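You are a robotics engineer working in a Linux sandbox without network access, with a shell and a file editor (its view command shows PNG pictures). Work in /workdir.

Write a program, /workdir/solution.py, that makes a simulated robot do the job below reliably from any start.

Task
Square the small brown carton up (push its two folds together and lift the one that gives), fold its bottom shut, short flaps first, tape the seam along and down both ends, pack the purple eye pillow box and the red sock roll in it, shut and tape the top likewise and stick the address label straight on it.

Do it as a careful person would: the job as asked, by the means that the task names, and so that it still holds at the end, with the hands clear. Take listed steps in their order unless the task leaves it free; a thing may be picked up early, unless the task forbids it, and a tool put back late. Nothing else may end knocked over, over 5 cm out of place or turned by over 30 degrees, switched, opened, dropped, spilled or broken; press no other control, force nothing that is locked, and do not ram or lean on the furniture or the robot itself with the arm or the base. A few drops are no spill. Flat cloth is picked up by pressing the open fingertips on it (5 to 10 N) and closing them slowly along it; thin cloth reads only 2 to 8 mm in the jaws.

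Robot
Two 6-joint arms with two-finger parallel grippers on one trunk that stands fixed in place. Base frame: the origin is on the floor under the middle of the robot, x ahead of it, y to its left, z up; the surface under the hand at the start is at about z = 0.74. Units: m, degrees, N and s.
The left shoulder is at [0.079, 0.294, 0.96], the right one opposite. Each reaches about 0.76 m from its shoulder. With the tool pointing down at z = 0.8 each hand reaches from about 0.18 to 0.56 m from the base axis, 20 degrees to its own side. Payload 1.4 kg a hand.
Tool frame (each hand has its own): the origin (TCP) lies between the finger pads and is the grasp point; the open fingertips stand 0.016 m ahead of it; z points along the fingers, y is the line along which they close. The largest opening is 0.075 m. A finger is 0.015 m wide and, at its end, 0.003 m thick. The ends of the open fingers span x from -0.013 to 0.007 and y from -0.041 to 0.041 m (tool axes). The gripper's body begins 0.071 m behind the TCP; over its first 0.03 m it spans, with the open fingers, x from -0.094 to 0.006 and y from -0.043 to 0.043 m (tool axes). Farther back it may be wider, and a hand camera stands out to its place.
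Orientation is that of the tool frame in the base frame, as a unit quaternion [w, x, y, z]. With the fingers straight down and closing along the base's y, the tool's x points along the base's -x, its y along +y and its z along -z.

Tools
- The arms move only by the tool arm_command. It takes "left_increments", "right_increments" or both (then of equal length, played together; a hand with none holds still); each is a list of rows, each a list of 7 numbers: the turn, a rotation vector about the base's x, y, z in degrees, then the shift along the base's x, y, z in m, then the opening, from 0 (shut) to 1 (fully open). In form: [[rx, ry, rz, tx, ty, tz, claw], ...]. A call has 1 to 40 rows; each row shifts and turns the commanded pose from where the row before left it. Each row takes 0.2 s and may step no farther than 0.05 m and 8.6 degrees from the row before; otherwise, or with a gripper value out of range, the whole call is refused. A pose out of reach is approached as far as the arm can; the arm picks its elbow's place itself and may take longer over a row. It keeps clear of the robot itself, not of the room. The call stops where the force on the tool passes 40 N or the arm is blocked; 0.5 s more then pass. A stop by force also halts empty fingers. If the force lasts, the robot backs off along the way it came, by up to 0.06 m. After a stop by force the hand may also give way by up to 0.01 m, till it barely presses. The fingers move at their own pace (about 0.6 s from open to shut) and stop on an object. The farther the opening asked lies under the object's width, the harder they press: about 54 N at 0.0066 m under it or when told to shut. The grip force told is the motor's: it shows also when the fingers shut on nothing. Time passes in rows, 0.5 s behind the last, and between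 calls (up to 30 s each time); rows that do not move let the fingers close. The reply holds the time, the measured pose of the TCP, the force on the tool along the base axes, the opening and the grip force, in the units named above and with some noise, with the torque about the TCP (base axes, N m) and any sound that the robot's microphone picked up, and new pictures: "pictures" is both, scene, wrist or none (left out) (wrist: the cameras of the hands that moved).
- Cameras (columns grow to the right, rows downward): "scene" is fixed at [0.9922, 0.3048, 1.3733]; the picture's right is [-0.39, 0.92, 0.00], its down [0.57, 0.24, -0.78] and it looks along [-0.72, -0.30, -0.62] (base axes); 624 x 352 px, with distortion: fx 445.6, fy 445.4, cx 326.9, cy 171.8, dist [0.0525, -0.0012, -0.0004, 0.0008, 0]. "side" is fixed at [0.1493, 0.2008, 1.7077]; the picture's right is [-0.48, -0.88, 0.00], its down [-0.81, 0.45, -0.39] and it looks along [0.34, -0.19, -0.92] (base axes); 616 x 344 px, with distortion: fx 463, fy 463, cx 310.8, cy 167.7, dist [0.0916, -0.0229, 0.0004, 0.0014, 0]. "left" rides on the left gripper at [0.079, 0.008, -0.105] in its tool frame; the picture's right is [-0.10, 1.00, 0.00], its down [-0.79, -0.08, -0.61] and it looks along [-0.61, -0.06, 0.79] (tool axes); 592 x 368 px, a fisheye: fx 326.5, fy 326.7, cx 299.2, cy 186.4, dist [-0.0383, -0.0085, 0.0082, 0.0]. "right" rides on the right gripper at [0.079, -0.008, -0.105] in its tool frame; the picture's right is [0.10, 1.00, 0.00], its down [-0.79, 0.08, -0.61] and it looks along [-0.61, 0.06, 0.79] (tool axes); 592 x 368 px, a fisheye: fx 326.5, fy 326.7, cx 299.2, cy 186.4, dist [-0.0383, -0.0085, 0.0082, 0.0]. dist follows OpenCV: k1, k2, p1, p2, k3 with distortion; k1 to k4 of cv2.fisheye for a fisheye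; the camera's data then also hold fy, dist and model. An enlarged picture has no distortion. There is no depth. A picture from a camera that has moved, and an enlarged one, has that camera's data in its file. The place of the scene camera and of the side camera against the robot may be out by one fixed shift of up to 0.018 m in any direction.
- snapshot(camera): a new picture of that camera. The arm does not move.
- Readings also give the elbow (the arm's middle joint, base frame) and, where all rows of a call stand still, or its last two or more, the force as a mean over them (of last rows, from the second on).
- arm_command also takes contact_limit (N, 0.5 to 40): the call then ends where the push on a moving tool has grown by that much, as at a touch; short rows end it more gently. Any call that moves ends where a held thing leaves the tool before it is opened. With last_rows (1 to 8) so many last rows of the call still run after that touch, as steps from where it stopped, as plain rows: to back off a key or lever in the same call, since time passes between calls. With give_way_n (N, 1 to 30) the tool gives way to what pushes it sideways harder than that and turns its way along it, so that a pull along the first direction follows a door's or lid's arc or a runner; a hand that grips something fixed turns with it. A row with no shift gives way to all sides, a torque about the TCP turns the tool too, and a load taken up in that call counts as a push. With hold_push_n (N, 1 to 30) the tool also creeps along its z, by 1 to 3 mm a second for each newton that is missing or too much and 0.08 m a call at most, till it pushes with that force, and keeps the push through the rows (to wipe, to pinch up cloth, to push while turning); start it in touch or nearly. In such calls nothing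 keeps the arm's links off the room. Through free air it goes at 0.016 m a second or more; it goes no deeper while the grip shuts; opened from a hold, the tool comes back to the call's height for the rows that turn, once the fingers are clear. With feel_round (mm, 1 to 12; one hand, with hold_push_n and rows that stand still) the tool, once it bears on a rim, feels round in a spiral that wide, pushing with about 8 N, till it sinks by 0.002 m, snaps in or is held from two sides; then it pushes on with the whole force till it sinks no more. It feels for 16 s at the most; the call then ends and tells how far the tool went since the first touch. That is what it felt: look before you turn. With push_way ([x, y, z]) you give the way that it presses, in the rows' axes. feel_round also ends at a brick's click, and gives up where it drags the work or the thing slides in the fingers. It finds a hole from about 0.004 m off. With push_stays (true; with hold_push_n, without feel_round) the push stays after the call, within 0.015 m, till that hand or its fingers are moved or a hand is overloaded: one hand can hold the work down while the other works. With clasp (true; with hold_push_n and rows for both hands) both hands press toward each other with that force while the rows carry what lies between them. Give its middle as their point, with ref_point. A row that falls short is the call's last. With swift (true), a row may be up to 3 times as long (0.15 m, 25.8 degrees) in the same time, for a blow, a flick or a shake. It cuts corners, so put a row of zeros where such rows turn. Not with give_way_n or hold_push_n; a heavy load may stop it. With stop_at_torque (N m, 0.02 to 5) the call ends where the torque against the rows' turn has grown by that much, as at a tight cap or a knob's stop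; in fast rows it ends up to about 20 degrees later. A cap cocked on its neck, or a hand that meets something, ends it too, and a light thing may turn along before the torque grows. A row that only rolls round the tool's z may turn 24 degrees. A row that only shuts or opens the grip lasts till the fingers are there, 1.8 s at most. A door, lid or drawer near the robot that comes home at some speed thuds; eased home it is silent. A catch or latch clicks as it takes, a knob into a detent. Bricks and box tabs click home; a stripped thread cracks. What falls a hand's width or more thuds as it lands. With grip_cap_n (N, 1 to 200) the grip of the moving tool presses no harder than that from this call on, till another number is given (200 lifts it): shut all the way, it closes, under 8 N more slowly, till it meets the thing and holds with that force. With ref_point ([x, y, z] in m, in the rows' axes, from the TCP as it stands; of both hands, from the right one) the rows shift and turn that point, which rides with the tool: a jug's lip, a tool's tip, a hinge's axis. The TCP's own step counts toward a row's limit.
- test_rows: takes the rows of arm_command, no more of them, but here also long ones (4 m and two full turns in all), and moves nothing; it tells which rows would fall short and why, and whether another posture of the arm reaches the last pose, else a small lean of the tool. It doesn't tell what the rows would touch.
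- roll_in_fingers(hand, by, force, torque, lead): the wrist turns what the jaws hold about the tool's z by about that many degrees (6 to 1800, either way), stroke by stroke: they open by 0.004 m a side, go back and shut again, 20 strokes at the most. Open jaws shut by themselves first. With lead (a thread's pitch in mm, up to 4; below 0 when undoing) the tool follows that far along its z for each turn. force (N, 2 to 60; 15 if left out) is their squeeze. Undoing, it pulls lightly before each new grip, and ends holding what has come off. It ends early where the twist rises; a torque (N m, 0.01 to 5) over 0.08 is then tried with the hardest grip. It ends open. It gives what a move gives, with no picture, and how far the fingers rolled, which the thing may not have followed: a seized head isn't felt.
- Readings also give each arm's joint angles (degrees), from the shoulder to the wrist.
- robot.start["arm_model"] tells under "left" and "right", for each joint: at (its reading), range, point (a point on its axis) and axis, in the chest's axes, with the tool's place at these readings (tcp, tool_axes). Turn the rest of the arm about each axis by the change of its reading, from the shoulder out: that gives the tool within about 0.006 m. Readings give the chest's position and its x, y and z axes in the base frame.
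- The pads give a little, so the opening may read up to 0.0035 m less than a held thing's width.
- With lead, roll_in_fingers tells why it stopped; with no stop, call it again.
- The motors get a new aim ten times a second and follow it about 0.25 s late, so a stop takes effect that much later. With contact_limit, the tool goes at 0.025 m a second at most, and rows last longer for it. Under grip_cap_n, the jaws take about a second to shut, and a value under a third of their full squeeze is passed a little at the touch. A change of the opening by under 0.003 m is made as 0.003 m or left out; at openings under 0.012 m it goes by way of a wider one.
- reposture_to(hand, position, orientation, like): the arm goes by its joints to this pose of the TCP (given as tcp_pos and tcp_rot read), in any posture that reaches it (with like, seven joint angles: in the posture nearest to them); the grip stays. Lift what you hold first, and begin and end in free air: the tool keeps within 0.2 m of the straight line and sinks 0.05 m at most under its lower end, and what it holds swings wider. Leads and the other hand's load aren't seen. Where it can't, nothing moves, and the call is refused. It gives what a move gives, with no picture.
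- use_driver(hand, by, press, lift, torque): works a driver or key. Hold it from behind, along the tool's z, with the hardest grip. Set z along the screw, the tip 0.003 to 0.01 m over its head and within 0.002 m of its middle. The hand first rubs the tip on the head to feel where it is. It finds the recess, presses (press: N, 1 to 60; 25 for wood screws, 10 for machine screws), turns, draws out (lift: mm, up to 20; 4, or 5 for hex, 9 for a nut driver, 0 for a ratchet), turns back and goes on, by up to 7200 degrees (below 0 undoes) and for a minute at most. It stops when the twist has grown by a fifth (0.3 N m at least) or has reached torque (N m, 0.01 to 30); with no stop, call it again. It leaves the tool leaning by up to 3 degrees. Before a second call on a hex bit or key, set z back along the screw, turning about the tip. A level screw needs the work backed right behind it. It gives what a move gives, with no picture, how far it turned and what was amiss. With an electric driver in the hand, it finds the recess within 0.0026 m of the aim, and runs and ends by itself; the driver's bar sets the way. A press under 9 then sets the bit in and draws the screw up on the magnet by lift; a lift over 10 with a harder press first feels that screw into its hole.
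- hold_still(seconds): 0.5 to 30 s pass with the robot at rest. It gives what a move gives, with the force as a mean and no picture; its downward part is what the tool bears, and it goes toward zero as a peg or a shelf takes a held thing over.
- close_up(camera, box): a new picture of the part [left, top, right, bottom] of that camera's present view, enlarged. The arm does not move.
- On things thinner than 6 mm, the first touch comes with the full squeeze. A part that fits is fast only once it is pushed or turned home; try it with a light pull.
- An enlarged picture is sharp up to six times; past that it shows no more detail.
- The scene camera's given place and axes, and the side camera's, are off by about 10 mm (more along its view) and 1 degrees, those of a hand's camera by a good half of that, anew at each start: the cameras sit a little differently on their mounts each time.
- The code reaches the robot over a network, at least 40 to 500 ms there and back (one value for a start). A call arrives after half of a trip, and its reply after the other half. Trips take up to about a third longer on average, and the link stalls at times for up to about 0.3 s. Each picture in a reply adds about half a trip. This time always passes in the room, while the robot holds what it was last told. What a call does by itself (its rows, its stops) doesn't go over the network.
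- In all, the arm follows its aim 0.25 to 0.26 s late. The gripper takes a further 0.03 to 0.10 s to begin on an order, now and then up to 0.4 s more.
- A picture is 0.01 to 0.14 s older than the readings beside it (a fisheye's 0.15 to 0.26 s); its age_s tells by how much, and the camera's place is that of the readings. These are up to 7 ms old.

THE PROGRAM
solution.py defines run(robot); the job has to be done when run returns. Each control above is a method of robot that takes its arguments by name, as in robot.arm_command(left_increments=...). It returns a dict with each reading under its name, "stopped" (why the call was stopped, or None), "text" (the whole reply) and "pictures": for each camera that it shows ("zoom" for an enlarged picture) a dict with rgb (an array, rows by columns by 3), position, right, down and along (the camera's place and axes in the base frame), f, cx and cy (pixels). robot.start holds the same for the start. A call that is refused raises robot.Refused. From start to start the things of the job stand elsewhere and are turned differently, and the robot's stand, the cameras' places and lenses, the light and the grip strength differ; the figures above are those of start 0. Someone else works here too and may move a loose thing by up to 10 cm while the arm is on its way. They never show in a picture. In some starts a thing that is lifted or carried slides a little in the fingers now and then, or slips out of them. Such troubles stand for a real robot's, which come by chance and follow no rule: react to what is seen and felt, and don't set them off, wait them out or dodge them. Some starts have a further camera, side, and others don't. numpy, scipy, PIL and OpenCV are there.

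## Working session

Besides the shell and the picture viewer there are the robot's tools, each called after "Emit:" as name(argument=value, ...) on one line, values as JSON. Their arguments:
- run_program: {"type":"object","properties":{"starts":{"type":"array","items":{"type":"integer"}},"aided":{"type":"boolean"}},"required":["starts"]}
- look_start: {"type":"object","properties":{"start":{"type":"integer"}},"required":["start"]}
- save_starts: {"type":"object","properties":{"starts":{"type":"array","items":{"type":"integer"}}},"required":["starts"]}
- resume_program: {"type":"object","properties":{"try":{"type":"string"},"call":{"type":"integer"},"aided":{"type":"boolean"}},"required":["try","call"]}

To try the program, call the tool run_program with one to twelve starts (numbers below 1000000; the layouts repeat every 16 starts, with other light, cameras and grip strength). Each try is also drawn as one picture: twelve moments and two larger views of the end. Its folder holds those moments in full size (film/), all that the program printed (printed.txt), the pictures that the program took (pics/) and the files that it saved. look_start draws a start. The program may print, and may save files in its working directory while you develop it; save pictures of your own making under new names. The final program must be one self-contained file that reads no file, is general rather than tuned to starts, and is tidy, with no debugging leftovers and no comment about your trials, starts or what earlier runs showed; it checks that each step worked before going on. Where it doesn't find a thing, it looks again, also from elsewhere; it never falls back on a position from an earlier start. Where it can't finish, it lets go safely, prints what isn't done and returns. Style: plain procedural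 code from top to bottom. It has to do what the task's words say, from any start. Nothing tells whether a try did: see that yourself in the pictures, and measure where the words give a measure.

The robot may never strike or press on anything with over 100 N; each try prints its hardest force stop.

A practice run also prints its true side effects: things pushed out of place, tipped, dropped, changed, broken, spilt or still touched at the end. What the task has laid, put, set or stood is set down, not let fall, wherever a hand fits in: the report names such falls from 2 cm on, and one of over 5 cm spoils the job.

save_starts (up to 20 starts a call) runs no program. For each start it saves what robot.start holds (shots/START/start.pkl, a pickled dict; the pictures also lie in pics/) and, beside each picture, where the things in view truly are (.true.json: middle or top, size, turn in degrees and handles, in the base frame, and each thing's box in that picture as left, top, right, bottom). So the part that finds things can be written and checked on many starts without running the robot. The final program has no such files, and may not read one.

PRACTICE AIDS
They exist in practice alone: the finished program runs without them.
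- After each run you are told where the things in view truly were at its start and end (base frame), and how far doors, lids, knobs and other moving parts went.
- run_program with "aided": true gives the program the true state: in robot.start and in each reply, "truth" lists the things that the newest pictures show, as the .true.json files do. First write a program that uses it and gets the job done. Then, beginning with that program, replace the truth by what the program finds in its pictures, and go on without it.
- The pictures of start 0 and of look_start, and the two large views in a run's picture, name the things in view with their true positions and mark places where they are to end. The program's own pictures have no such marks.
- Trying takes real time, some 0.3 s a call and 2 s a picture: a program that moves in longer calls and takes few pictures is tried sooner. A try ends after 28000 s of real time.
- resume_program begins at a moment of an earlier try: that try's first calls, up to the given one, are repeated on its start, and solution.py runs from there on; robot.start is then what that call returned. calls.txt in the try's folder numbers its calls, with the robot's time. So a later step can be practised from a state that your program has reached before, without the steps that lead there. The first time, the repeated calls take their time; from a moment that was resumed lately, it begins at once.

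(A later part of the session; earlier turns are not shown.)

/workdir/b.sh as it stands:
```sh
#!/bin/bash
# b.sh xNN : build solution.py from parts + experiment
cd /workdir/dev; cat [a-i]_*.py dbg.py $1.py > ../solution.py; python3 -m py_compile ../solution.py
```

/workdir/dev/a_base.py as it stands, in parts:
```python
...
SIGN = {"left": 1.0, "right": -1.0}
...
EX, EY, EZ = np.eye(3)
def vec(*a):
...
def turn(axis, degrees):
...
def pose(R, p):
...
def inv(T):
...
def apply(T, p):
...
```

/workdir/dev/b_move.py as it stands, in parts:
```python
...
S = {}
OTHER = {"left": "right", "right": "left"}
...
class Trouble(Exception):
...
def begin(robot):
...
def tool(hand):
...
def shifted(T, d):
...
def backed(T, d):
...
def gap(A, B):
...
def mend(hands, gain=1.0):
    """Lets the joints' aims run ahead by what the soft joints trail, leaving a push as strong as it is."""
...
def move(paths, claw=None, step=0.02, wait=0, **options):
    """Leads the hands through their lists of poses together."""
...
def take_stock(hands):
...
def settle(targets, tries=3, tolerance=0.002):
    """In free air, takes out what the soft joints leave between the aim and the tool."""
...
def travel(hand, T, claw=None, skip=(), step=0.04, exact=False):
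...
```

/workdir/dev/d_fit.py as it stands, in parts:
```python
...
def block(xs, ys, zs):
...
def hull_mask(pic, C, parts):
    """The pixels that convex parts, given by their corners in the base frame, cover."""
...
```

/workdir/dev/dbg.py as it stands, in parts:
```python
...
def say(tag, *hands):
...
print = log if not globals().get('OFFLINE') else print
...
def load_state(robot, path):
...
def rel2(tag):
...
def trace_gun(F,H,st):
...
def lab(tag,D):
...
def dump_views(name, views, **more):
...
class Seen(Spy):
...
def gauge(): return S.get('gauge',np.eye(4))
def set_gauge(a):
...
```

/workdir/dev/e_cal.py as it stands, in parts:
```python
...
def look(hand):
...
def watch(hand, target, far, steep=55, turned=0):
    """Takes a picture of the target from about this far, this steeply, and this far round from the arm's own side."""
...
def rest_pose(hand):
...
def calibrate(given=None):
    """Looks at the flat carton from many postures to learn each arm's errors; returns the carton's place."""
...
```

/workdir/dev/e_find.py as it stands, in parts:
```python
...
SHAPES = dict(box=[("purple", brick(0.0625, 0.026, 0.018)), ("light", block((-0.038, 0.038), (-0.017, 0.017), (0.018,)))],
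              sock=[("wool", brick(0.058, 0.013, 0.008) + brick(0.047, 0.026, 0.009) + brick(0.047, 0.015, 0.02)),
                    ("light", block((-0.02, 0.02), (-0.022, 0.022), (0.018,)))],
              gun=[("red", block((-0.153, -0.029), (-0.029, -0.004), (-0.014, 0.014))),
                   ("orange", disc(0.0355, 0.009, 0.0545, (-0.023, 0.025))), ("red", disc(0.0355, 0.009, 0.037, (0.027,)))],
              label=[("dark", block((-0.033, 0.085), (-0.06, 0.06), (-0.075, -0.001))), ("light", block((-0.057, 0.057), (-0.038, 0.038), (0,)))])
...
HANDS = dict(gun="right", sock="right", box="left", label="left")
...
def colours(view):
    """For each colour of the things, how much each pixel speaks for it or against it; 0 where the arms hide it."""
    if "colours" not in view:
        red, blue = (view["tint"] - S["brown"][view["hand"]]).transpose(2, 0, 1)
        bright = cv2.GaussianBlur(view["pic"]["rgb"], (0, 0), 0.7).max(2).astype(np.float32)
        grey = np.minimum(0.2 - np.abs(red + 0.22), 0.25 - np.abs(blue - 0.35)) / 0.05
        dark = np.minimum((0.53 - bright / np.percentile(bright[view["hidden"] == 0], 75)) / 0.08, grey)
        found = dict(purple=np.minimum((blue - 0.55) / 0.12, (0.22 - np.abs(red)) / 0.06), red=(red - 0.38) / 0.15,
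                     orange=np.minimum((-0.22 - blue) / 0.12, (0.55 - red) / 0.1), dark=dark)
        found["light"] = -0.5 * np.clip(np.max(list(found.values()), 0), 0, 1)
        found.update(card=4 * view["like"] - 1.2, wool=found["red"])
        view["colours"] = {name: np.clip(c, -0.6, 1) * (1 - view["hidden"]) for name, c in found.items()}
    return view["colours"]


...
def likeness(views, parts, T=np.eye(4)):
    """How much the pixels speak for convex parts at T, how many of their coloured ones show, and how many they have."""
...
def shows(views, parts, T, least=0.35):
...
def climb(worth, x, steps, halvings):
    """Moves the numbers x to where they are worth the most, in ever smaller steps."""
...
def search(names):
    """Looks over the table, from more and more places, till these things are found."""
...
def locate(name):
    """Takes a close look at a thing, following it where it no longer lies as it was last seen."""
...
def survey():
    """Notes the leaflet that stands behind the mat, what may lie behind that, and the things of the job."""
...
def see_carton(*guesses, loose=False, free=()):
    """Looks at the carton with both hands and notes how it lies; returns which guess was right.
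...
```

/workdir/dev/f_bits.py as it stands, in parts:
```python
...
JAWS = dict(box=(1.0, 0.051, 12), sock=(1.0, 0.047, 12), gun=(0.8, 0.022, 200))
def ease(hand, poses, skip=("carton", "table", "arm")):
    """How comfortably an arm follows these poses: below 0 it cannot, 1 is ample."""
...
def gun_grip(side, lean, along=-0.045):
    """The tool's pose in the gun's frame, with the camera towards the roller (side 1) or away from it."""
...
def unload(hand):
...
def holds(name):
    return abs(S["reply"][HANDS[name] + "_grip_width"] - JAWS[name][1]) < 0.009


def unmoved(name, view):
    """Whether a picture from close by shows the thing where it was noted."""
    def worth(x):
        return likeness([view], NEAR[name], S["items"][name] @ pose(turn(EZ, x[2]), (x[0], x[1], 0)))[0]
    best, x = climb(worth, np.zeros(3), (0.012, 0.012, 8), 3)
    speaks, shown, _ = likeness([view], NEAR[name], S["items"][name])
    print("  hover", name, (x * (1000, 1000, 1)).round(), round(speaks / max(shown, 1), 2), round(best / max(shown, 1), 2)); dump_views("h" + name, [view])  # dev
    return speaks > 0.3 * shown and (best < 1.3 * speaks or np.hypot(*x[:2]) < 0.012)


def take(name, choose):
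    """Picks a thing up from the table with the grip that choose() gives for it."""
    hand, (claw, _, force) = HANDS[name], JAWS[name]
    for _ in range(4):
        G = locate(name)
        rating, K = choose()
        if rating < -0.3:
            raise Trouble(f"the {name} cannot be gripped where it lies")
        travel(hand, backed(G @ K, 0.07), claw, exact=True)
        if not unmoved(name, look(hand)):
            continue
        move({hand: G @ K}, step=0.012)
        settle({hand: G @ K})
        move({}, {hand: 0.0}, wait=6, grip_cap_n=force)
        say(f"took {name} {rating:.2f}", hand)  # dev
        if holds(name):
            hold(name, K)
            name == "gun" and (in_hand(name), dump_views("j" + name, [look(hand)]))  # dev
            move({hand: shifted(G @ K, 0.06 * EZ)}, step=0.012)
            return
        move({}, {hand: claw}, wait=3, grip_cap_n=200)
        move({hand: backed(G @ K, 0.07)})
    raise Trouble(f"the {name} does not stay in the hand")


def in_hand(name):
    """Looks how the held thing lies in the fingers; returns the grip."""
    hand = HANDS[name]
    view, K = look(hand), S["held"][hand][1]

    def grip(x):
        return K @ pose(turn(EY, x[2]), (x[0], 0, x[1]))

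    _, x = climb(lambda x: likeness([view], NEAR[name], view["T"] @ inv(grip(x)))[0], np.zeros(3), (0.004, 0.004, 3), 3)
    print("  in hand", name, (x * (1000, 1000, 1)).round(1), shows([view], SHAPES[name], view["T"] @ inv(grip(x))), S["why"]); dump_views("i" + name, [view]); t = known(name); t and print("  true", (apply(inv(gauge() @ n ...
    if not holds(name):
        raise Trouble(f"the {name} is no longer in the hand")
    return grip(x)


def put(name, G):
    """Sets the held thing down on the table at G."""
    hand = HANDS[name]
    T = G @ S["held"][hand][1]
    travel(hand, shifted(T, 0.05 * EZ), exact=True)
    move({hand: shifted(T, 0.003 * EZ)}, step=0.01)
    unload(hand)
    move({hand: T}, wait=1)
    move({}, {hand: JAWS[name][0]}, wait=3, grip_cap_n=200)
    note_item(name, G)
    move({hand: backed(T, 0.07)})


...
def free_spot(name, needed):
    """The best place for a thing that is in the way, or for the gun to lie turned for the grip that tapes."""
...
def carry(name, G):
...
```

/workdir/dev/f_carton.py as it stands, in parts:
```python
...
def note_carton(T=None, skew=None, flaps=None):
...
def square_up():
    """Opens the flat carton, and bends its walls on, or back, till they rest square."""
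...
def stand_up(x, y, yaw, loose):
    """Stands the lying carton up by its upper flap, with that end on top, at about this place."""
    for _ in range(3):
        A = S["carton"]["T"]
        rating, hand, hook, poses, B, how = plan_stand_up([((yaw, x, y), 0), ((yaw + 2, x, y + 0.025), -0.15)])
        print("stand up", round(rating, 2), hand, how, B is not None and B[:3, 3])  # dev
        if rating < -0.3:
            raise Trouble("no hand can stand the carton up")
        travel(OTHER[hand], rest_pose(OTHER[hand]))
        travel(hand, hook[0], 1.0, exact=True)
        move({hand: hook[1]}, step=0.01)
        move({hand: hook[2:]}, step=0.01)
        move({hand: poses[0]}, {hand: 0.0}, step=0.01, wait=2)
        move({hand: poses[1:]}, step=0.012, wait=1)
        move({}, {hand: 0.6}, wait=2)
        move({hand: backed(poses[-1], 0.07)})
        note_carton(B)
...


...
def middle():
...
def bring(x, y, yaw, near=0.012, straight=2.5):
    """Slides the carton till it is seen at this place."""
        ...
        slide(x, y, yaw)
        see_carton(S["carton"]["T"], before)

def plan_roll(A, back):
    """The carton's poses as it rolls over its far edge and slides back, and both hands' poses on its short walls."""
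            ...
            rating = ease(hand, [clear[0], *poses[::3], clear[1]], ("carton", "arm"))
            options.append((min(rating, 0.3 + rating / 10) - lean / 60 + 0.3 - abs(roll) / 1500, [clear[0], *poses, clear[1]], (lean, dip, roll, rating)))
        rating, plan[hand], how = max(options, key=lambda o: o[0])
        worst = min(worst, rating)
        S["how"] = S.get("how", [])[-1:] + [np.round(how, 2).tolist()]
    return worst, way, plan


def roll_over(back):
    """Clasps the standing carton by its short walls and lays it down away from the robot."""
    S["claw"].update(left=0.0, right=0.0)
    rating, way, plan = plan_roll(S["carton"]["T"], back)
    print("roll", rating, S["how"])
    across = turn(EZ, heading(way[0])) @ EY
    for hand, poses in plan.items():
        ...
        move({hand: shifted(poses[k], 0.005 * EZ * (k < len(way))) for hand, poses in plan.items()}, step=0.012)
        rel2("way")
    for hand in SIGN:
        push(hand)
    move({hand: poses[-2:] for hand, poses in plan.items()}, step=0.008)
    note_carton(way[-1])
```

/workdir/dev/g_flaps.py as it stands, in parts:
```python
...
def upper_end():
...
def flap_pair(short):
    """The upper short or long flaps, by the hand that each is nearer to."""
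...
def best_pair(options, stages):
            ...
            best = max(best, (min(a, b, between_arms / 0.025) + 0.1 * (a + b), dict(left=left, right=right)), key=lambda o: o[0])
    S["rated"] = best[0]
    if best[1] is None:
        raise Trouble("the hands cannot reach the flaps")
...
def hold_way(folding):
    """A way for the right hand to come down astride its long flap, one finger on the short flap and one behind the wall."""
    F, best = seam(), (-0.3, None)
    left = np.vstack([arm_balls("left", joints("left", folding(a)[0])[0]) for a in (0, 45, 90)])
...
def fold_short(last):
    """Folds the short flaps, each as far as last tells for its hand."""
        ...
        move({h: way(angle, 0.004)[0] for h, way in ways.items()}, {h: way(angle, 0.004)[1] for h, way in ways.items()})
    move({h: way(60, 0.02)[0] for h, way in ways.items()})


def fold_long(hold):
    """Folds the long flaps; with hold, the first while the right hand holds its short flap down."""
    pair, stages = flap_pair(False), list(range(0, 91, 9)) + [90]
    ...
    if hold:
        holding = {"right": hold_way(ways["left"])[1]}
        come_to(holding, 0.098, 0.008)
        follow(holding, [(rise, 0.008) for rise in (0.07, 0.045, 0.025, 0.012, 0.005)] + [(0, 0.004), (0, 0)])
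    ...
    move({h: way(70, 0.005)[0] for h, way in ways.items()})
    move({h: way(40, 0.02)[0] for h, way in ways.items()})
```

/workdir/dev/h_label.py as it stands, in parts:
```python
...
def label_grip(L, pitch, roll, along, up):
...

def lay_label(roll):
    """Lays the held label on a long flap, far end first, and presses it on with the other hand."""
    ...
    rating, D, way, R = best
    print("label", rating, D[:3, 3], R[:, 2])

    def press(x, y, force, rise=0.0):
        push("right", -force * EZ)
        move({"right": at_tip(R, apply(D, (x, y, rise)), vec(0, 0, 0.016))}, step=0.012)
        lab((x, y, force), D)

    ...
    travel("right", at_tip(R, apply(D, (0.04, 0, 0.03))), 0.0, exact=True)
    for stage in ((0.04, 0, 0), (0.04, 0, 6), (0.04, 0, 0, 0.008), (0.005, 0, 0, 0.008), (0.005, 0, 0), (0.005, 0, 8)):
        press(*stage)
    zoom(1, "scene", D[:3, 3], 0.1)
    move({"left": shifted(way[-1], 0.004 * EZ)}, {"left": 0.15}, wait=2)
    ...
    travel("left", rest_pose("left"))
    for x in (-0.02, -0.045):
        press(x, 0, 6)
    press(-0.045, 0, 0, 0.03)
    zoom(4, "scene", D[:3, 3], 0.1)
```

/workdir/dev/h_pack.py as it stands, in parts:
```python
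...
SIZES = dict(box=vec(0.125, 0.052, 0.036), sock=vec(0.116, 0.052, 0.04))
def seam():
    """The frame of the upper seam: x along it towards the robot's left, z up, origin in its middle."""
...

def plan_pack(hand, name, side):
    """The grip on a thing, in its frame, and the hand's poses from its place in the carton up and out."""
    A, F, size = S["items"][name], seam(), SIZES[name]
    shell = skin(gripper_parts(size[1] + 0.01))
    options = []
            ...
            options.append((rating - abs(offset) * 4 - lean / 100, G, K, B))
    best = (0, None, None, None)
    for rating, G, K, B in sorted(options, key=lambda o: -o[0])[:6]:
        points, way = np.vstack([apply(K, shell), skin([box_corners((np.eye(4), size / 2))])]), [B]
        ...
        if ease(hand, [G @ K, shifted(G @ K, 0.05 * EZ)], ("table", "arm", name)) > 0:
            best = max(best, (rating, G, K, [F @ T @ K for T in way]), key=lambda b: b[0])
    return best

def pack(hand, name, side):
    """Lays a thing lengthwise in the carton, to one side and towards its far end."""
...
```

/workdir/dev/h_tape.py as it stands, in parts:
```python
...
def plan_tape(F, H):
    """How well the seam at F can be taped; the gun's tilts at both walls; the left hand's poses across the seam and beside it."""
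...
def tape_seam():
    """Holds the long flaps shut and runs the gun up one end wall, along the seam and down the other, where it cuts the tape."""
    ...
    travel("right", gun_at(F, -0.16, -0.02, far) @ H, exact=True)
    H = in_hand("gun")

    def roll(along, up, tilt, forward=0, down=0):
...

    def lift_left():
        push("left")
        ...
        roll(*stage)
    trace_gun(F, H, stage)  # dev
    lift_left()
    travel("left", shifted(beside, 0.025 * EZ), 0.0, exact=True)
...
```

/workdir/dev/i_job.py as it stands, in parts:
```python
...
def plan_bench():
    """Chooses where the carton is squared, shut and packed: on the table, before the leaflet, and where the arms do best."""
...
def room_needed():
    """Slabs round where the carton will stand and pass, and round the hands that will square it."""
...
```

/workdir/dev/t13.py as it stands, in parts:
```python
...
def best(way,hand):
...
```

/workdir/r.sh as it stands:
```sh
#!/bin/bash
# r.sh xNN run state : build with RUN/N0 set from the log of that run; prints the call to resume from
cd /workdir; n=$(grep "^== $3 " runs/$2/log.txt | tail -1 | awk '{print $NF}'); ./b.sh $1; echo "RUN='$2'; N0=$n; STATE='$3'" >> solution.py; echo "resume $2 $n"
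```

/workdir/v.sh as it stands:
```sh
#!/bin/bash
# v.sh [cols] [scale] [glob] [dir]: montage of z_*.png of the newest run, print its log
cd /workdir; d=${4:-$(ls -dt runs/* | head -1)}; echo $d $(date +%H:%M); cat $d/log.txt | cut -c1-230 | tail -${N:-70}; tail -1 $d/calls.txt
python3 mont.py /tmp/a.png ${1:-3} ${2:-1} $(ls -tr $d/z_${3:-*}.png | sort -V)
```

```bash
cd /workdir && python3 - <<'E'
import re
def sub(p,a,b,new):
    s=open(p).read(); i=s.index(a); j=s.index(b,i) if b else len(s); open(p,'w').write(s[:i]+new+s[j:])
def rep(p,a,b):
    s=open(p).read(); assert a in s,(p,a); open(p,'w').write(s.replace(a,b))
# ---- bits
p='dev/f_bits.py'
sub(p,'def in_hand','def put','''def hub_offset(K):
    """How far from its place for this grip the right hand's camera sees the hub of the held gun."""
    view = look("right")
    return climb(lambda d: likeness([view], SHAPES["gun"][2:], view["T"] @ inv(K) @ pose(np.eye(3), d))[0], np.zeros(3), (0.004, 0.002, 0.004), 4)[1]


''')
rep(p,'''            name == "gun" and (in_hand(name), dump_views("j" + name, [look(hand)]))  # dev\n''','''            S["hub"] = hub_offset(K) if name == "gun" else None\n''')
rep(p,'''abs(S["reply"][HANDS[name] + "_grip_width"] - JAWS[name][1]) < 0.009''','''0.6 < S["reply"][HANDS[name] + "_grip_width"] / JAWS[name][1] < 1.35''')
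rep(p,'''    print("  hover", name, (x * (1000, 1000, 1)).round(), round(speaks / max(shown, 1), 2), round(best / max(shown, 1), 2)); dump_views("h" + name, [view])  # dev\n''','''    speaks < 0.45 * shown and print("  hover", name, (x * (1000, 1000, 1)).round(), round(speaks / max(shown, 1), 2), round(best / max(shown, 1), 2)); dump_views("h" + name, [view])  # dev\n''')
rep(p,'''        say(f"took {name} {rating:.2f}", hand)  # dev\n''','''        print(f"took {name} {rating:.2f}", S["reply"][hand + "_grip_width"])  # dev\n''')
rep(p,'''    T = G @ S["held"][hand][1]
    travel(hand, shifted(T, 0.05 * EZ), exact=True)
''','''    T = G @ S["held"][hand][1]
    travel(hand, shifted(T, 0.05 * EZ), exact=True)
    if not holds(name):
        raise Trouble(f"the {name} is no longer in the hand")
''')
# ---- tape
p='dev/h_tape.py'
rep(p,'''    H = in_hand("gun")
''','''    slid = hub_offset(H) - S["hub"]
    print("  slid", slid * 1000)  # dev
    if not holds("gun") or np.linalg.norm(slid) > 0.009:
        raise Trouble("the gun has slid in the fingers")
    H = shifted(H, -slid * (1, 0, 1))
''')
s=open(p).read(); s=s.replace("    trace_gun(F, H, stage)  # dev\n    lift_left","    lift_left").replace("            trace_gun(F, H, stage)  # dev\n","")
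s+='''

def tape_end():
    """Brings the carton to where the arms reach along its seam, tapes it, and sees that the flaps stay shut."""
    long = list(flap_pair(False).values())
    see_carton(loose=not upper_end(), free=long)
    if min(S["carton"]["flaps"][long]) < 28:
        fold_long(False)
    if upper_end() or plan_tape(seam(), gun_grip(1, 15))[0] < 0.1:
        bring(*S["places"]["top" if upper_end() else "bottom"])
    tape_seam()
    note_carton(skew=90)
    see_carton(free=long)
    if min(S["carton"]["flaps"][long]) < 78 or "snap" not in S["heard"]:
        raise Trouble("the tape does not hold the flaps")
    S["carton"]["flaps"][long] = 90
    note_carton()
'''
open(p,'w').write(s)
# ---- flaps
p='dev/g_flaps.py'
s=open(p).read()
s=s.replace('''    S["rated"] = best[0]\n''','''    print("  rated", round(best[0], 2))  # dev\n''')
s=s.replace('''    move({h: way(60, 0.02)[0] for h, way in ways.items()})
''','''    move({h: way(60, 0.02)[0] for h, way in ways.items()})
    S["carton"]["flaps"][list(pair.values())] = 90
    note_carton()
    see_carton(loose=not upper_end(), free=list(pair.values()))
''')
s=s.replace('''    move({h: way(40, 0.02)[0] for h, way in ways.items()})
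''','''    move({h: way(40, 0.02)[0] for h, way in ways.items()})
    S["carton"]["flaps"][4 * upper_end():][:4] = 90 - S["spring"], 90, 90 - S["spring"], 90
    note_carton()
    see_carton(loose=not upper_end(), free=list(pair.values()))


def shut_end():
    """Folds the upper short flaps far enough for them to rest level, then the long ones over them."""
    short, long = flap_pair(True), list(flap_pair(False).values())
    see_carton(loose=not upper_end(), free=long + list(short.values()))
    last = float(np.clip(92 + 1.32 * S["spring"], 105, 154))
    if max(S["carton"]["flaps"][long]) < 20:
        fold_short(dict(left=last, right=min(last, 128) if upper_end() else last))
        if min(S["carton"]["flaps"][list(short.values())]) < 65:
            raise Trouble("the short flaps do not stay down")
    fold_long(S["carton"]["flaps"][short["right"]] < 83 and max(S["carton"]["flaps"][long]) < 20)
    if min(S["carton"]["flaps"][long]) < 28:
        raise Trouble("the long flaps do not stay over the short ones")
''')
s=s.replace('''        holding = {"right": hold_way(ways["left"])[1]}
''','''        holding = {"right": hold_way(ways["left"])}
''').replace('''    print("  rated", round(best[0], 2))  # dev
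    return best
''','''    print("  rated hold", round(best[0], 2))  # dev
    if best[1] is None:
        raise Trouble("the right hand cannot hold its short flap down")
    return best[1]
''')
open(p,'w').write(s)
# ---- carton
p='dev/f_carton.py'
rep(p,'''        S["how"] = S.get("how", [])[-1:] + [np.round(how, 2).tolist()]\n''','')
rep(p,'''[clear[0], *poses, clear[1]], (lean, dip, roll, rating)))
        rating, plan[hand], how = max''','''[clear[0], *poses, clear[1]]))
        rating, plan[hand] = max''')
rep(p,'def roll_over(back):','def roll_over():')
rep(p,'''    rating, way, plan = plan_roll(S["carton"]["T"], back)
    print("roll", rating, S["how"])
''','''    rating, way, plan = max((plan_roll(S["carton"]["T"], back) for back in (0.16, 0.14, 0.18)), key=lambda p: p[0])
    print("roll", round(rating, 2), way[-1][:3, 3])  # dev
    if rating < -0.3:
        raise Trouble("the hands cannot roll the carton over")
''')
rep(p,'        rel2("way")\n','')
rep(p,'''    note_carton(way[-1])
''','''    note_carton(way[-1])
    if see_carton(way[-1], way[0]):
        raise Trouble("the carton has not rolled over")


def turn_over():
    """Turns the carton from standing on its open flaps to standing on its taped bottom."""
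    if S["carton"]["T"][2, 2] < -0.5:
        bring(*S["places"]["rolling"], near=0.02, straight=5)
        roll_over()
    if S["carton"]["T"][2, 2] < 0.5:
        stand_up(*S["places"]["packing"], loose=False)
''')
rep(p,'''        see_carton(S["carton"]["T"], before)''','''        see_carton(S["carton"]["T"], before, loose=S["carton"]["skew"] > 25 and 0 < S["carton"]["flaps"][0] < 89)''')
# ---- pack
p='dev/h_pack.py'
sub(p,'def plan_pack','    shell = skin','''def plan_pack(name):
    """The rating of the best grip for packing a thing, that grip, and the hand's poses from its place in the carton up and out."""
    hand, A, F, size = HANDS[name], S["items"][name], seam(), SIZES[name]
    side = SIGN[hand]
''')
rep(p,"best = (0, None, None, None)\n    for rating, G, K, B","best = (-1, None, None)\n    for rating, G, K, B")
rep(p,'''            best = max(best, (rating, G, K, [F @ T @ K for T in way]), key=lambda b: b[0])''','''            best = max(best, (rating, inv(A) @ G @ K, [F @ T @ K for T in way]), key=lambda b: b[0])''')
sub(p,'def pack(',None,'''def lies_inside(name):
    """Whether a look from above shows the thing's colour within the carton's rim."""
    view = watch(HANDS[name], middle(), 0.33, 80)
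    rim = hull_mask(view["pic"], view["C"], [apply(seam(), block((-0.1, 0.1), (-0.07, 0.07), (0,)))])
    count = np.count_nonzero(rim & (colours(view)[SHAPES[name][0][0]] > 0.5))
    print("  inside", name, count); dump_views("p" + name, [view])  # dev
    return count > 300


def pack(name):
    """Lays a thing lengthwise in the carton, to its hand's side and towards the far end."""
    hand = HANDS[name]
    if name in S["things"]:
        see_carton()
        bring(*S["places"]["packing"], near=0.03, straight=6)
        travel(OTHER[hand], rest_pose(OTHER[hand]))
        if plan_pack(name)[0] < 0.05:
            carry(name, free_spot(name, room_needed(), lambda: plan_pack(name)[0] > 0.05))
        take(name, lambda: plan_pack(name)[:2])
        way = plan_pack(name, S["held"][hand][1])[2]
        travel(hand, way[-1], exact=True)
        for T in way[-2::-1]:
            mend([hand], 0.7)
            move({hand: T}, step=0.01)
        unload(hand)
        move({}, {hand: (S["reply"][hand + "_grip_width"] + 0.008) / 0.075}, wait=3, grip_cap_n=200)
        move({hand: way[1:]}, step=0.012)
    if not lies_inside(name):
        search([name])
        raise Trouble(f"the {name} is not in the carton")
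''')
rep(p,'''        take(name, lambda: plan_pack(name)[:2])
        way = plan_pack(name, S["held"][hand][1])[2]
''','''        way = take(name, lambda: plan_pack(name))[2]
''')
rep(p,"free_spot(name, room_needed(), lambda: plan_pack(name)[0] > 0.05)","free_spot(name, room_needed() + S[\"things\"][name])")
p='dev/f_bits.py'
rep(p,'''        rating, K = choose()
''','''        choice = choose()
        rating, K = choice[:2]
''')
rep(p,'''0.06 * EZ)}, step=0.012)
            return
''','''0.06 * EZ)}, step=0.012)
            return choice
''')
rep(p,'''with the grip that choose() gives for it."""''','''with the grip that choose() gives after its rating; returns that choice."""''')
# ---- label
p='dev/h_label.py'
sub(p,'def lay_label','    F, best = seam()','''def take_label():
    """Pinches the label's free end and peels it off the feeder; returns to which side the hand's camera is."""
    L = locate("label")
    S["claw"]["left"] = 0.5
    grips = [(roll, pitch, label_grip(L, pitch, roll, -0.043, 0)) for roll in (-1, 1) for pitch in (35, 45)]
    rating, roll, T = max(((min(ease("left", [T, backed(T, 0.04)], ("label", "arm")), 0.6) - pitch / 200 - roll / 10, roll, T)
                           for roll, pitch, T in grips), key=lambda o: o[0])
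    print("take label", round(rating, 2), roll)  # dev
    if rating < -0.4:
        raise Trouble("the left hand cannot reach the label")
    travel("left", backed(T, 0.04), 0.5, exact=True)
    move({"left": T}, step=0.008)
    settle({"left": T})
    move({}, {"left": 0.2}, wait=1, grip_cap_n=200)
    move({"left": shifted(T, 0.012 * EZ)}, {"left": 0.0}, step=0.005, wait=4)
    move({"left": [shifted(T, up * EZ - back * L[:3, 0]) for back, up in ((0.01, 0.016), (0.02, 0.026), (0.03, 0.05), (0.04, 0.1))]}, step=0.005)
    S["load"]["left"] = np.array([(x, 0.01 * roll * k, z, 0.025) for k, z in enumerate((0.03, 0.065, 0.1)) for x in (-0.02, 0.02)])
    return roll


def lay_label(roll):
    """Lays the held label on a long flap, far end first, and presses it on with the other hand; returns its place."""
''')
s=open(p).read()
s=re.sub(r' *(zoom|lab)\(.*\n','',s)
s=s.replace('''    print("label", rating, D[:3, 3], R[:, 2])
''','''    print("label", round(rating, 2), D is not None and D[:3, 3])  # dev
    if D is None:
        raise Trouble("the hands cannot lay the label on")
''')
s=s.replace('''    for x in (-0.02, -0.045):
        press(x, 0, 6)
    press(-0.045, 0, 0, 0.03)
''','''    for x, lifted in ((0.005, True), (-0.025, False), (-0.047, False)):
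        if not lifted:
            for stage in ((0, 0.008), (0, 0), (7, 0)):
                press(x, 0, *stage)
        press(x, 0, 0, 0.008)
    press(-0.047, 0, 0, 0.04)
    return D


def stick_label():
    """Sticks the label on beside the seam, and sees that it lies there, straight."""
    see_carton()
    travel("right", rest_pose("right"))
    D = lay_label(take_label())
    before = S["carton"]["T"]
    see_carton()
    D = S["carton"]["T"] @ inv(before) @ D
    paper = [("paper", block((-0.057, 0.057), (-0.038, 0.038), (0,)))]
    _, x = climb(lambda x: likeness(S["views"], paper, D @ pose(turn(EZ, x[2]), (x[0], x[1], 0)))[0], np.zeros(3), (0.008, 0.008, 6), 4)
    print("label seen", (x * (1000, 1000, 1)).round(1), shows(S["views"], paper, D @ pose(turn(EZ, x[2]), (x[0], x[1], 0))), S["why"]); lab("label", inv(gauge()) @ D)  # dev
    if not shows(S["views"], paper, D @ pose(turn(EZ, x[2]), (x[0], x[1], 0)), 0.5):
        raise Trouble("the label is not on the carton")
    if abs(x[2]) > 8:
        print(f"Not done as asked: the label is on, but {abs(x[2]):.0f} degrees askew.")
''')
s=s.replace('''    for x, lifted in ((0.005, True), (-0.025, False), (-0.047, False)):
        if not lifted:
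            for stage in ((0, 0.008), (0, 0), (7, 0)):
                press(x, 0, *stage)
        press(x, 0, 0, 0.008)
    press(-0.047, 0, 0, 0.04)
''','''    press(0.005, 0, 0.008)
    for x in (-0.025, -0.047):
        dab(x)
        press(x, 0, 0.008)
    press(x, 0, 0.04)
''').replace('''    def press(x, y, force, rise=0.0):''','''    def press(x, force, rise=0.0):''').replace("(x, y, rise)), vec(0, 0, 0.016))}, step=0.012)\n",'''(x, 0, rise)), vec(0, 0, 0.016))}, step=0.012)

    def dab(x):
        for force, rise in ((0, 0.008), (0, 0), (7, 0)):
            press(x, force, rise)
''').replace('''    for stage in ((0.04, 0, 0), (0.04, 0, 6), (0.04, 0, 0, 0.008), (0.005, 0, 0, 0.008), (0.005, 0, 0), (0.005, 0, 8)):
        press(*stage)
''','''    dab(0.04)
    press(0.04, 0, 0.008)
    dab(0.005)
''')
open(p,'w').write(s)
rep('dev/e_find.py','wool=found["red"])','paper=1 - 4 * view["like"], wool=found["red"])')
# ---- job
p='dev/i_job.py'
s=open(p).read()
s+='''

def prepare():
    place = calibrate()
    set_gauge(place)  # dev
    survey()
    S.setdefault("home", S["items"]["gun"])
    plan_bench()


def open_carton():
    """Squares the carton up and stands it with its bottom end upward."""
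    if S["carton"]["skew"] < 25:
        see_carton()
        bring(*S["places"]["flat"], near=0.02, straight=4)
    if abs(S["carton"]["T"][2, 2]) < 0.5:
        if abs(S["carton"]["skew"] - 90) > 6:
            square_up()
        stand_up(*S["places"]["bottom"], loose=True)


def put_gun_back():
    if gap(S["items"]["gun"], S["home"]) > (0.01, 0):
        carry("gun", S["home"])
    far, turned = gap(locate("gun"), S["home"])
    if far > 0.035 or turned > 20:
        raise Trouble("the gun is not back in its place")


def let_go():
    """Backs both hands out of whatever they touch, sets down what they hold, and finds what they have lost."""
    take_stock(SIGN)
    for hand in SIGN:
        if not S["held"][hand] and S["load"][hand] is None and S["reply"][hand + "_grip_width"] < 0.06:
            move({}, {hand: S["reply"][hand + "_grip_width"] / 0.075 + 0.1}, wait=3, grip_cap_n=200)
        ways = [shifted(backed(tool(hand), back), up * EZ) for back in (0, 0.03, 0.06) for up in (0, 0.03, 0.06)]
        move({hand: max(ways, key=lambda T: min(ease(hand, [T], ()), 1))}, step=0.01)
    for hand in SIGN:
        name = S["held"][hand] and S["held"][hand][0]
        if name and holds(name):
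            put(name, S["items"][name])
        elif name:
            unload(hand)
            if name == "gun" or S["carton"]["T"][2, 2] < 0.5 or not lies_inside(name):
                search([name])
        travel(hand, rest_pose(hand))


STEPS = [("finding the things", prepare), ("making room", clear_bench), ("squaring the carton up", open_carton),
         ("folding the bottom shut", shut_end), ("taping the bottom", tape_end), ("turning the carton over", turn_over),
         ("packing the box", lambda: pack("box")), ("packing the sock roll", lambda: pack("sock")),
         ("folding the top shut", shut_end), ("taping the top", tape_end), ("sticking the label on", stick_label),
         ("putting the gun back", put_gun_back)]
'''
s=s.replace('''    if gap(S["items"]["gun"], S["home"]) > (0.01, 0):
        carry("gun", S["home"])
    far, turned = gap(locate("gun"), S["home"])
    if far > 0.035 or turned > 20:
        raise Trouble("the gun is not back in its place")
''','''    for _ in range(3):
        far, turned = gap(locate("gun"), S["home"])
        if far < 0.025 and turned < 15:
            return
        carry("gun", S["home"])
    raise Trouble("the gun is not back in its place")
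''')
open(p,'w').write(s)
E
cat > dev/x50.py <<'E'
TAGS='ready clear stood shut1 tape1 turned box sock shut2 tape2 label back'.split()
RUN=None; LAST='back'; TRIES=1
@guarded
def run(robot):
    first=0
    if RUN:
        load_state(robot,RUN+'/'+STATE); S['n0']=N0; first=TAGS.index(dict(long='shut1').get(STATE,STATE))+1; S.setdefault('home',S['items']['gun'])
    else: begin(Seen(robot))
    for tag,(what,step) in list(zip(TAGS,STEPS))[first:TAGS.index(LAST)+1]:
        for k in range(TRIES):
            try: stage(tag,step); break
            except Trouble as e:
                if k==TRIES-1: raise
                print('RETRY',tag,e,[(x.name) for x in traceback.extract_tb(e.__traceback__)][2:]); let_go()
        if tag in ('tape1','tape2','label','sock'):
            Image.fromarray(np.hstack([v['pic']['rgb'] for v in S['views']])).save(f'z_{tag}.png')
    for h in SIGN: travel(h,rest_pose(h))
E
./r.sh x50 078_start34 long
```

```text
resume 078_start34 225
```

Emit:
resume_program(try="078_start34", call=225, aided=true)

```text
start 34: the program ran to its end; ended at 543 s after 97 calls; force stops 0; side effects: none; picture: runs/081_start34/film.png
truly, at the start (base frame, m): small brown carton middle [0.379, 0.129, 0.742], turned -89.0 degrees; purple eye pillow box middle [0.356, 0.342, 0.758], turned 92.0 degrees; small brown carton inside top [0.334, 0.128, 0.818], turned -89.0 degrees; red sock roll middle [0.371, -0.178, 0.76], turned -87.0 degrees; address label middle [0.499, 0.44, 0.815], turned -105.0 degrees; small brown carton back bottom flap middle [0.292, -0.022, 0.751], turned to 0.0 degrees (shut 90.0, open 0.0); small brown carton back wall middle [0.381, -0.021, 0.751], turned to 178.0 degrees (shut 90.0, open 0.0); small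 brown carton left bottom flap middle [0.294, 0.163, 0.748], turned to 0.0 degrees (shut 90.0, open 0.0); small brown carton front bottom flap middle [0.29, 0.128, 0.742], turned to 0.0 degrees (shut 90.0, open 0.0); small brown carton right wall middle [0.381, -0.056, 0.744], turned to 2.0 degrees (shut 90.0, open 0.0); small brown carton left wall middle [0.379, 0.164, 0.748], turned to 2.0 degrees (shut 90.0, open 0.0); label feeder middle [0.525, 0.433, 0.777], turned -105.0 degrees; small brown carton left top flap middle [0.464, 0.165, 0.748], turned to 0.0 degrees (shut 90.0, open 0.0); small brown carton back top flap middle [0.47, -0.02, 0.751], turned to 0.0 degrees (shut 90.0, open 0.0); small brown carton front top flap middle [0.468, 0.13, 0.742], turned to 0.0 degrees (shut 90.0, open 0.0)
truly, at the end (base frame, m): small brown carton middle [0.372, -0.168, 0.866], turned -48.0 degrees; purple eye pillow box middle [0.356, 0.342, 0.758], turned 92.0 degrees; small brown carton inside top [0.428, -0.116, 0.911], turned -48.0 degrees; red sock roll middle [0.375, -0.325, 0.76], turned -88.0 degrees; address label middle [0.499, 0.44, 0.815], turned -105.0 degrees; small brown carton left bottom flap middle [0.378, -0.061, 0.913], turned to 90.0 degrees (shut 90.0, open 0.0); small brown carton front bottom flap middle [0.4, -0.142, 0.917], turned to 90.3 degrees (shut 90.0, open 0.0); small brown carton left wall middle [0.353, -0.033, 0.866], turned to 90.2 degrees (shut 90.0, open 0.0); small brown carton back bottom flap middle [0.456, -0.09, 0.917], turned to 90.3 degrees (shut 90.0, open 0.0); small brown carton right bottom flap middle [0.478, -0.17, 0.913], turned to 90.1 degrees (shut 90.0, open 0.0); small brown carton back wall middle [0.485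, -0.064, 0.866], turned to 89.8 degrees (shut 90.0, open 0.0); small brown carton left top flap middle [0.353, -0.034, 0.782], turned to 1.2 degrees (shut 90.0, open 0.0); small brown carton right wall middle [0.504, -0.198, 0.866], turned to 90.2 degrees (shut 90.0, open 0.0); small brown carton front top flap middle [0.373, -0.167, 0.778], turned to 1.9 degrees (shut 90.0, open 0.0); small brown carton back top flap middle [0.484, -0.064, 0.778], turned to 0.8 degrees (shut 90.0, open 0.0); small brown carton right top flap middle [0.504, -0.198, 0.782], turned to -0.0 degrees (shut 90.0, open 0.0)
truly, parts that move: small brown carton back bottom flap turns from 90 (shut) to 0 (open) degrees: 0 at the start, 0 to 90.3 on the way, 90.3 at the end; small brown carton back wall turns from 90 (shut) to 0 (open) degrees: 178 at the start, 89.5 to 178 on the way, 89.8 at the end; small brown carton left bottom flap turns from 90 (shut) to 0 (open) degrees: 0 at the start, 0 to 90.2 on the way, 90 at the end; small brown carton front bottom flap turns from 90 (shut) to 0 (open) degrees: 0 at the start, 0 to 90.3 on the way, 90.3 at the end; small brown carton right wall turns from 90 (shut) to 0 (open) degrees: 2 at the start, 2 to 90.5 on the way, 90.2 at the end; small brown carton left wall turns from 90 (shut) to 0 (open) degrees: 2 at the start, 2 to 90.5 on the way, 90.2 at the end; small brown carton left top flap turns from 90 (shut) to 0 (open) degrees: 0 at the start, 0 to 1.3 on the way, 1.2 at the end; small brown carton back top flap turns from 90 (shut) to 0 (open) degrees: 0 at the start, 0 to 1.6 on the way, 0.8 at the end
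```

```bash
cd /workdir
./v.sh 1 1
```

```text
runs/081_start34 04:27
9 see t 392 mid [ 0.434 -0.111  0.867] hd 43.3 sk 91.0 sh 0.72 [39 90 45 90] | off [ 1 -1  0] 0.2 sk 90 [38 87 45 88]
tape 0.61 -50 58 [0.61 1.01 1.04 0.72]
gun [ 0.54  -0.469] 52 0.68/0.98 off [ 7 -6  0] 2.0 tilt 0
took gun 0.65 0.0218
  slid [-0.5  0.  -0.5]
  ! 37 441.5 heard: rip
  ! 39 443.4 heard: rip
  ! 41 445.5 heard: rip
  ! 43 450.0 heard: rip
  ! 49 458.4 heard: rip
  ! 50 459.5 heard: rip
  ! 51 460.5 heard: rip
  ! 59 470.7 heard: rip
  ! 60 472.5 heard: rip
  ! 61 474.4 heard: rip
  ! 62 476.3 heard: rip
  ! 63 478.2 heard: rip
  ! 64 480.4 heard: rip
  ! 65 482.8 heard: rip
  ! 66 485.0 heard: rip
  ! 74 496.6 heard: rip
  ! 75 497.7 heard: rip
  ! 76 498.9 heard: rip
[ 0.124 -0.056 58.    -4.     0.   ] roller [125.   1. -57.] g 58 F [ 4. -1.  0.] C [ 4. -0. -0.] [90. 90. 90. 90.] slip [ 5. -1.  4.]
  ! 82 504.7 heard: snap
heard ['rip', 'rip', 'rip', 'rip', 'rip', 'rip', 'rip', 'rip', 'rip', 'rip', 'rip', 'rip', 'rip', 'rip', 'rip', 'rip', 'rip', 'rip', 'snap'] (0.124, np.float64(-0.056), 40)
10 see t 543 mid [ 0.432 -0.115  0.867] hd 42.5 sk 90.0 sh 0.53 [51 90 87 90] | off [-1 -5  0] 0.8 sk 90 [90 90 90 90]
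TROUBLE the tape does not hold the flaps [('stage', 2433), ('tape_end', 2135)]
322 543.2 s snapshotls: cannot access 'runs/081_start34/z_*.png': No such file or directory
Traceback (most recent call last):
  File "/workdir/mont.py", line 15, in <module>
    mont(sys.argv[4:],sys.argv[1],int(sys.argv[2]),float(sys.argv[3]))
    ~~~~^^^^^^^^^^^^^^^^^^^^^^^^^^^^^^^^^^^^^^^^^^^^^^^^^^^^^^^^^^^^^^
  File "/workdir/mont.py", line 5, in mont
    w=max(i.width for i in ims); h=max(i.height for i in ims)
ValueError: max() iterable argument is empty
```

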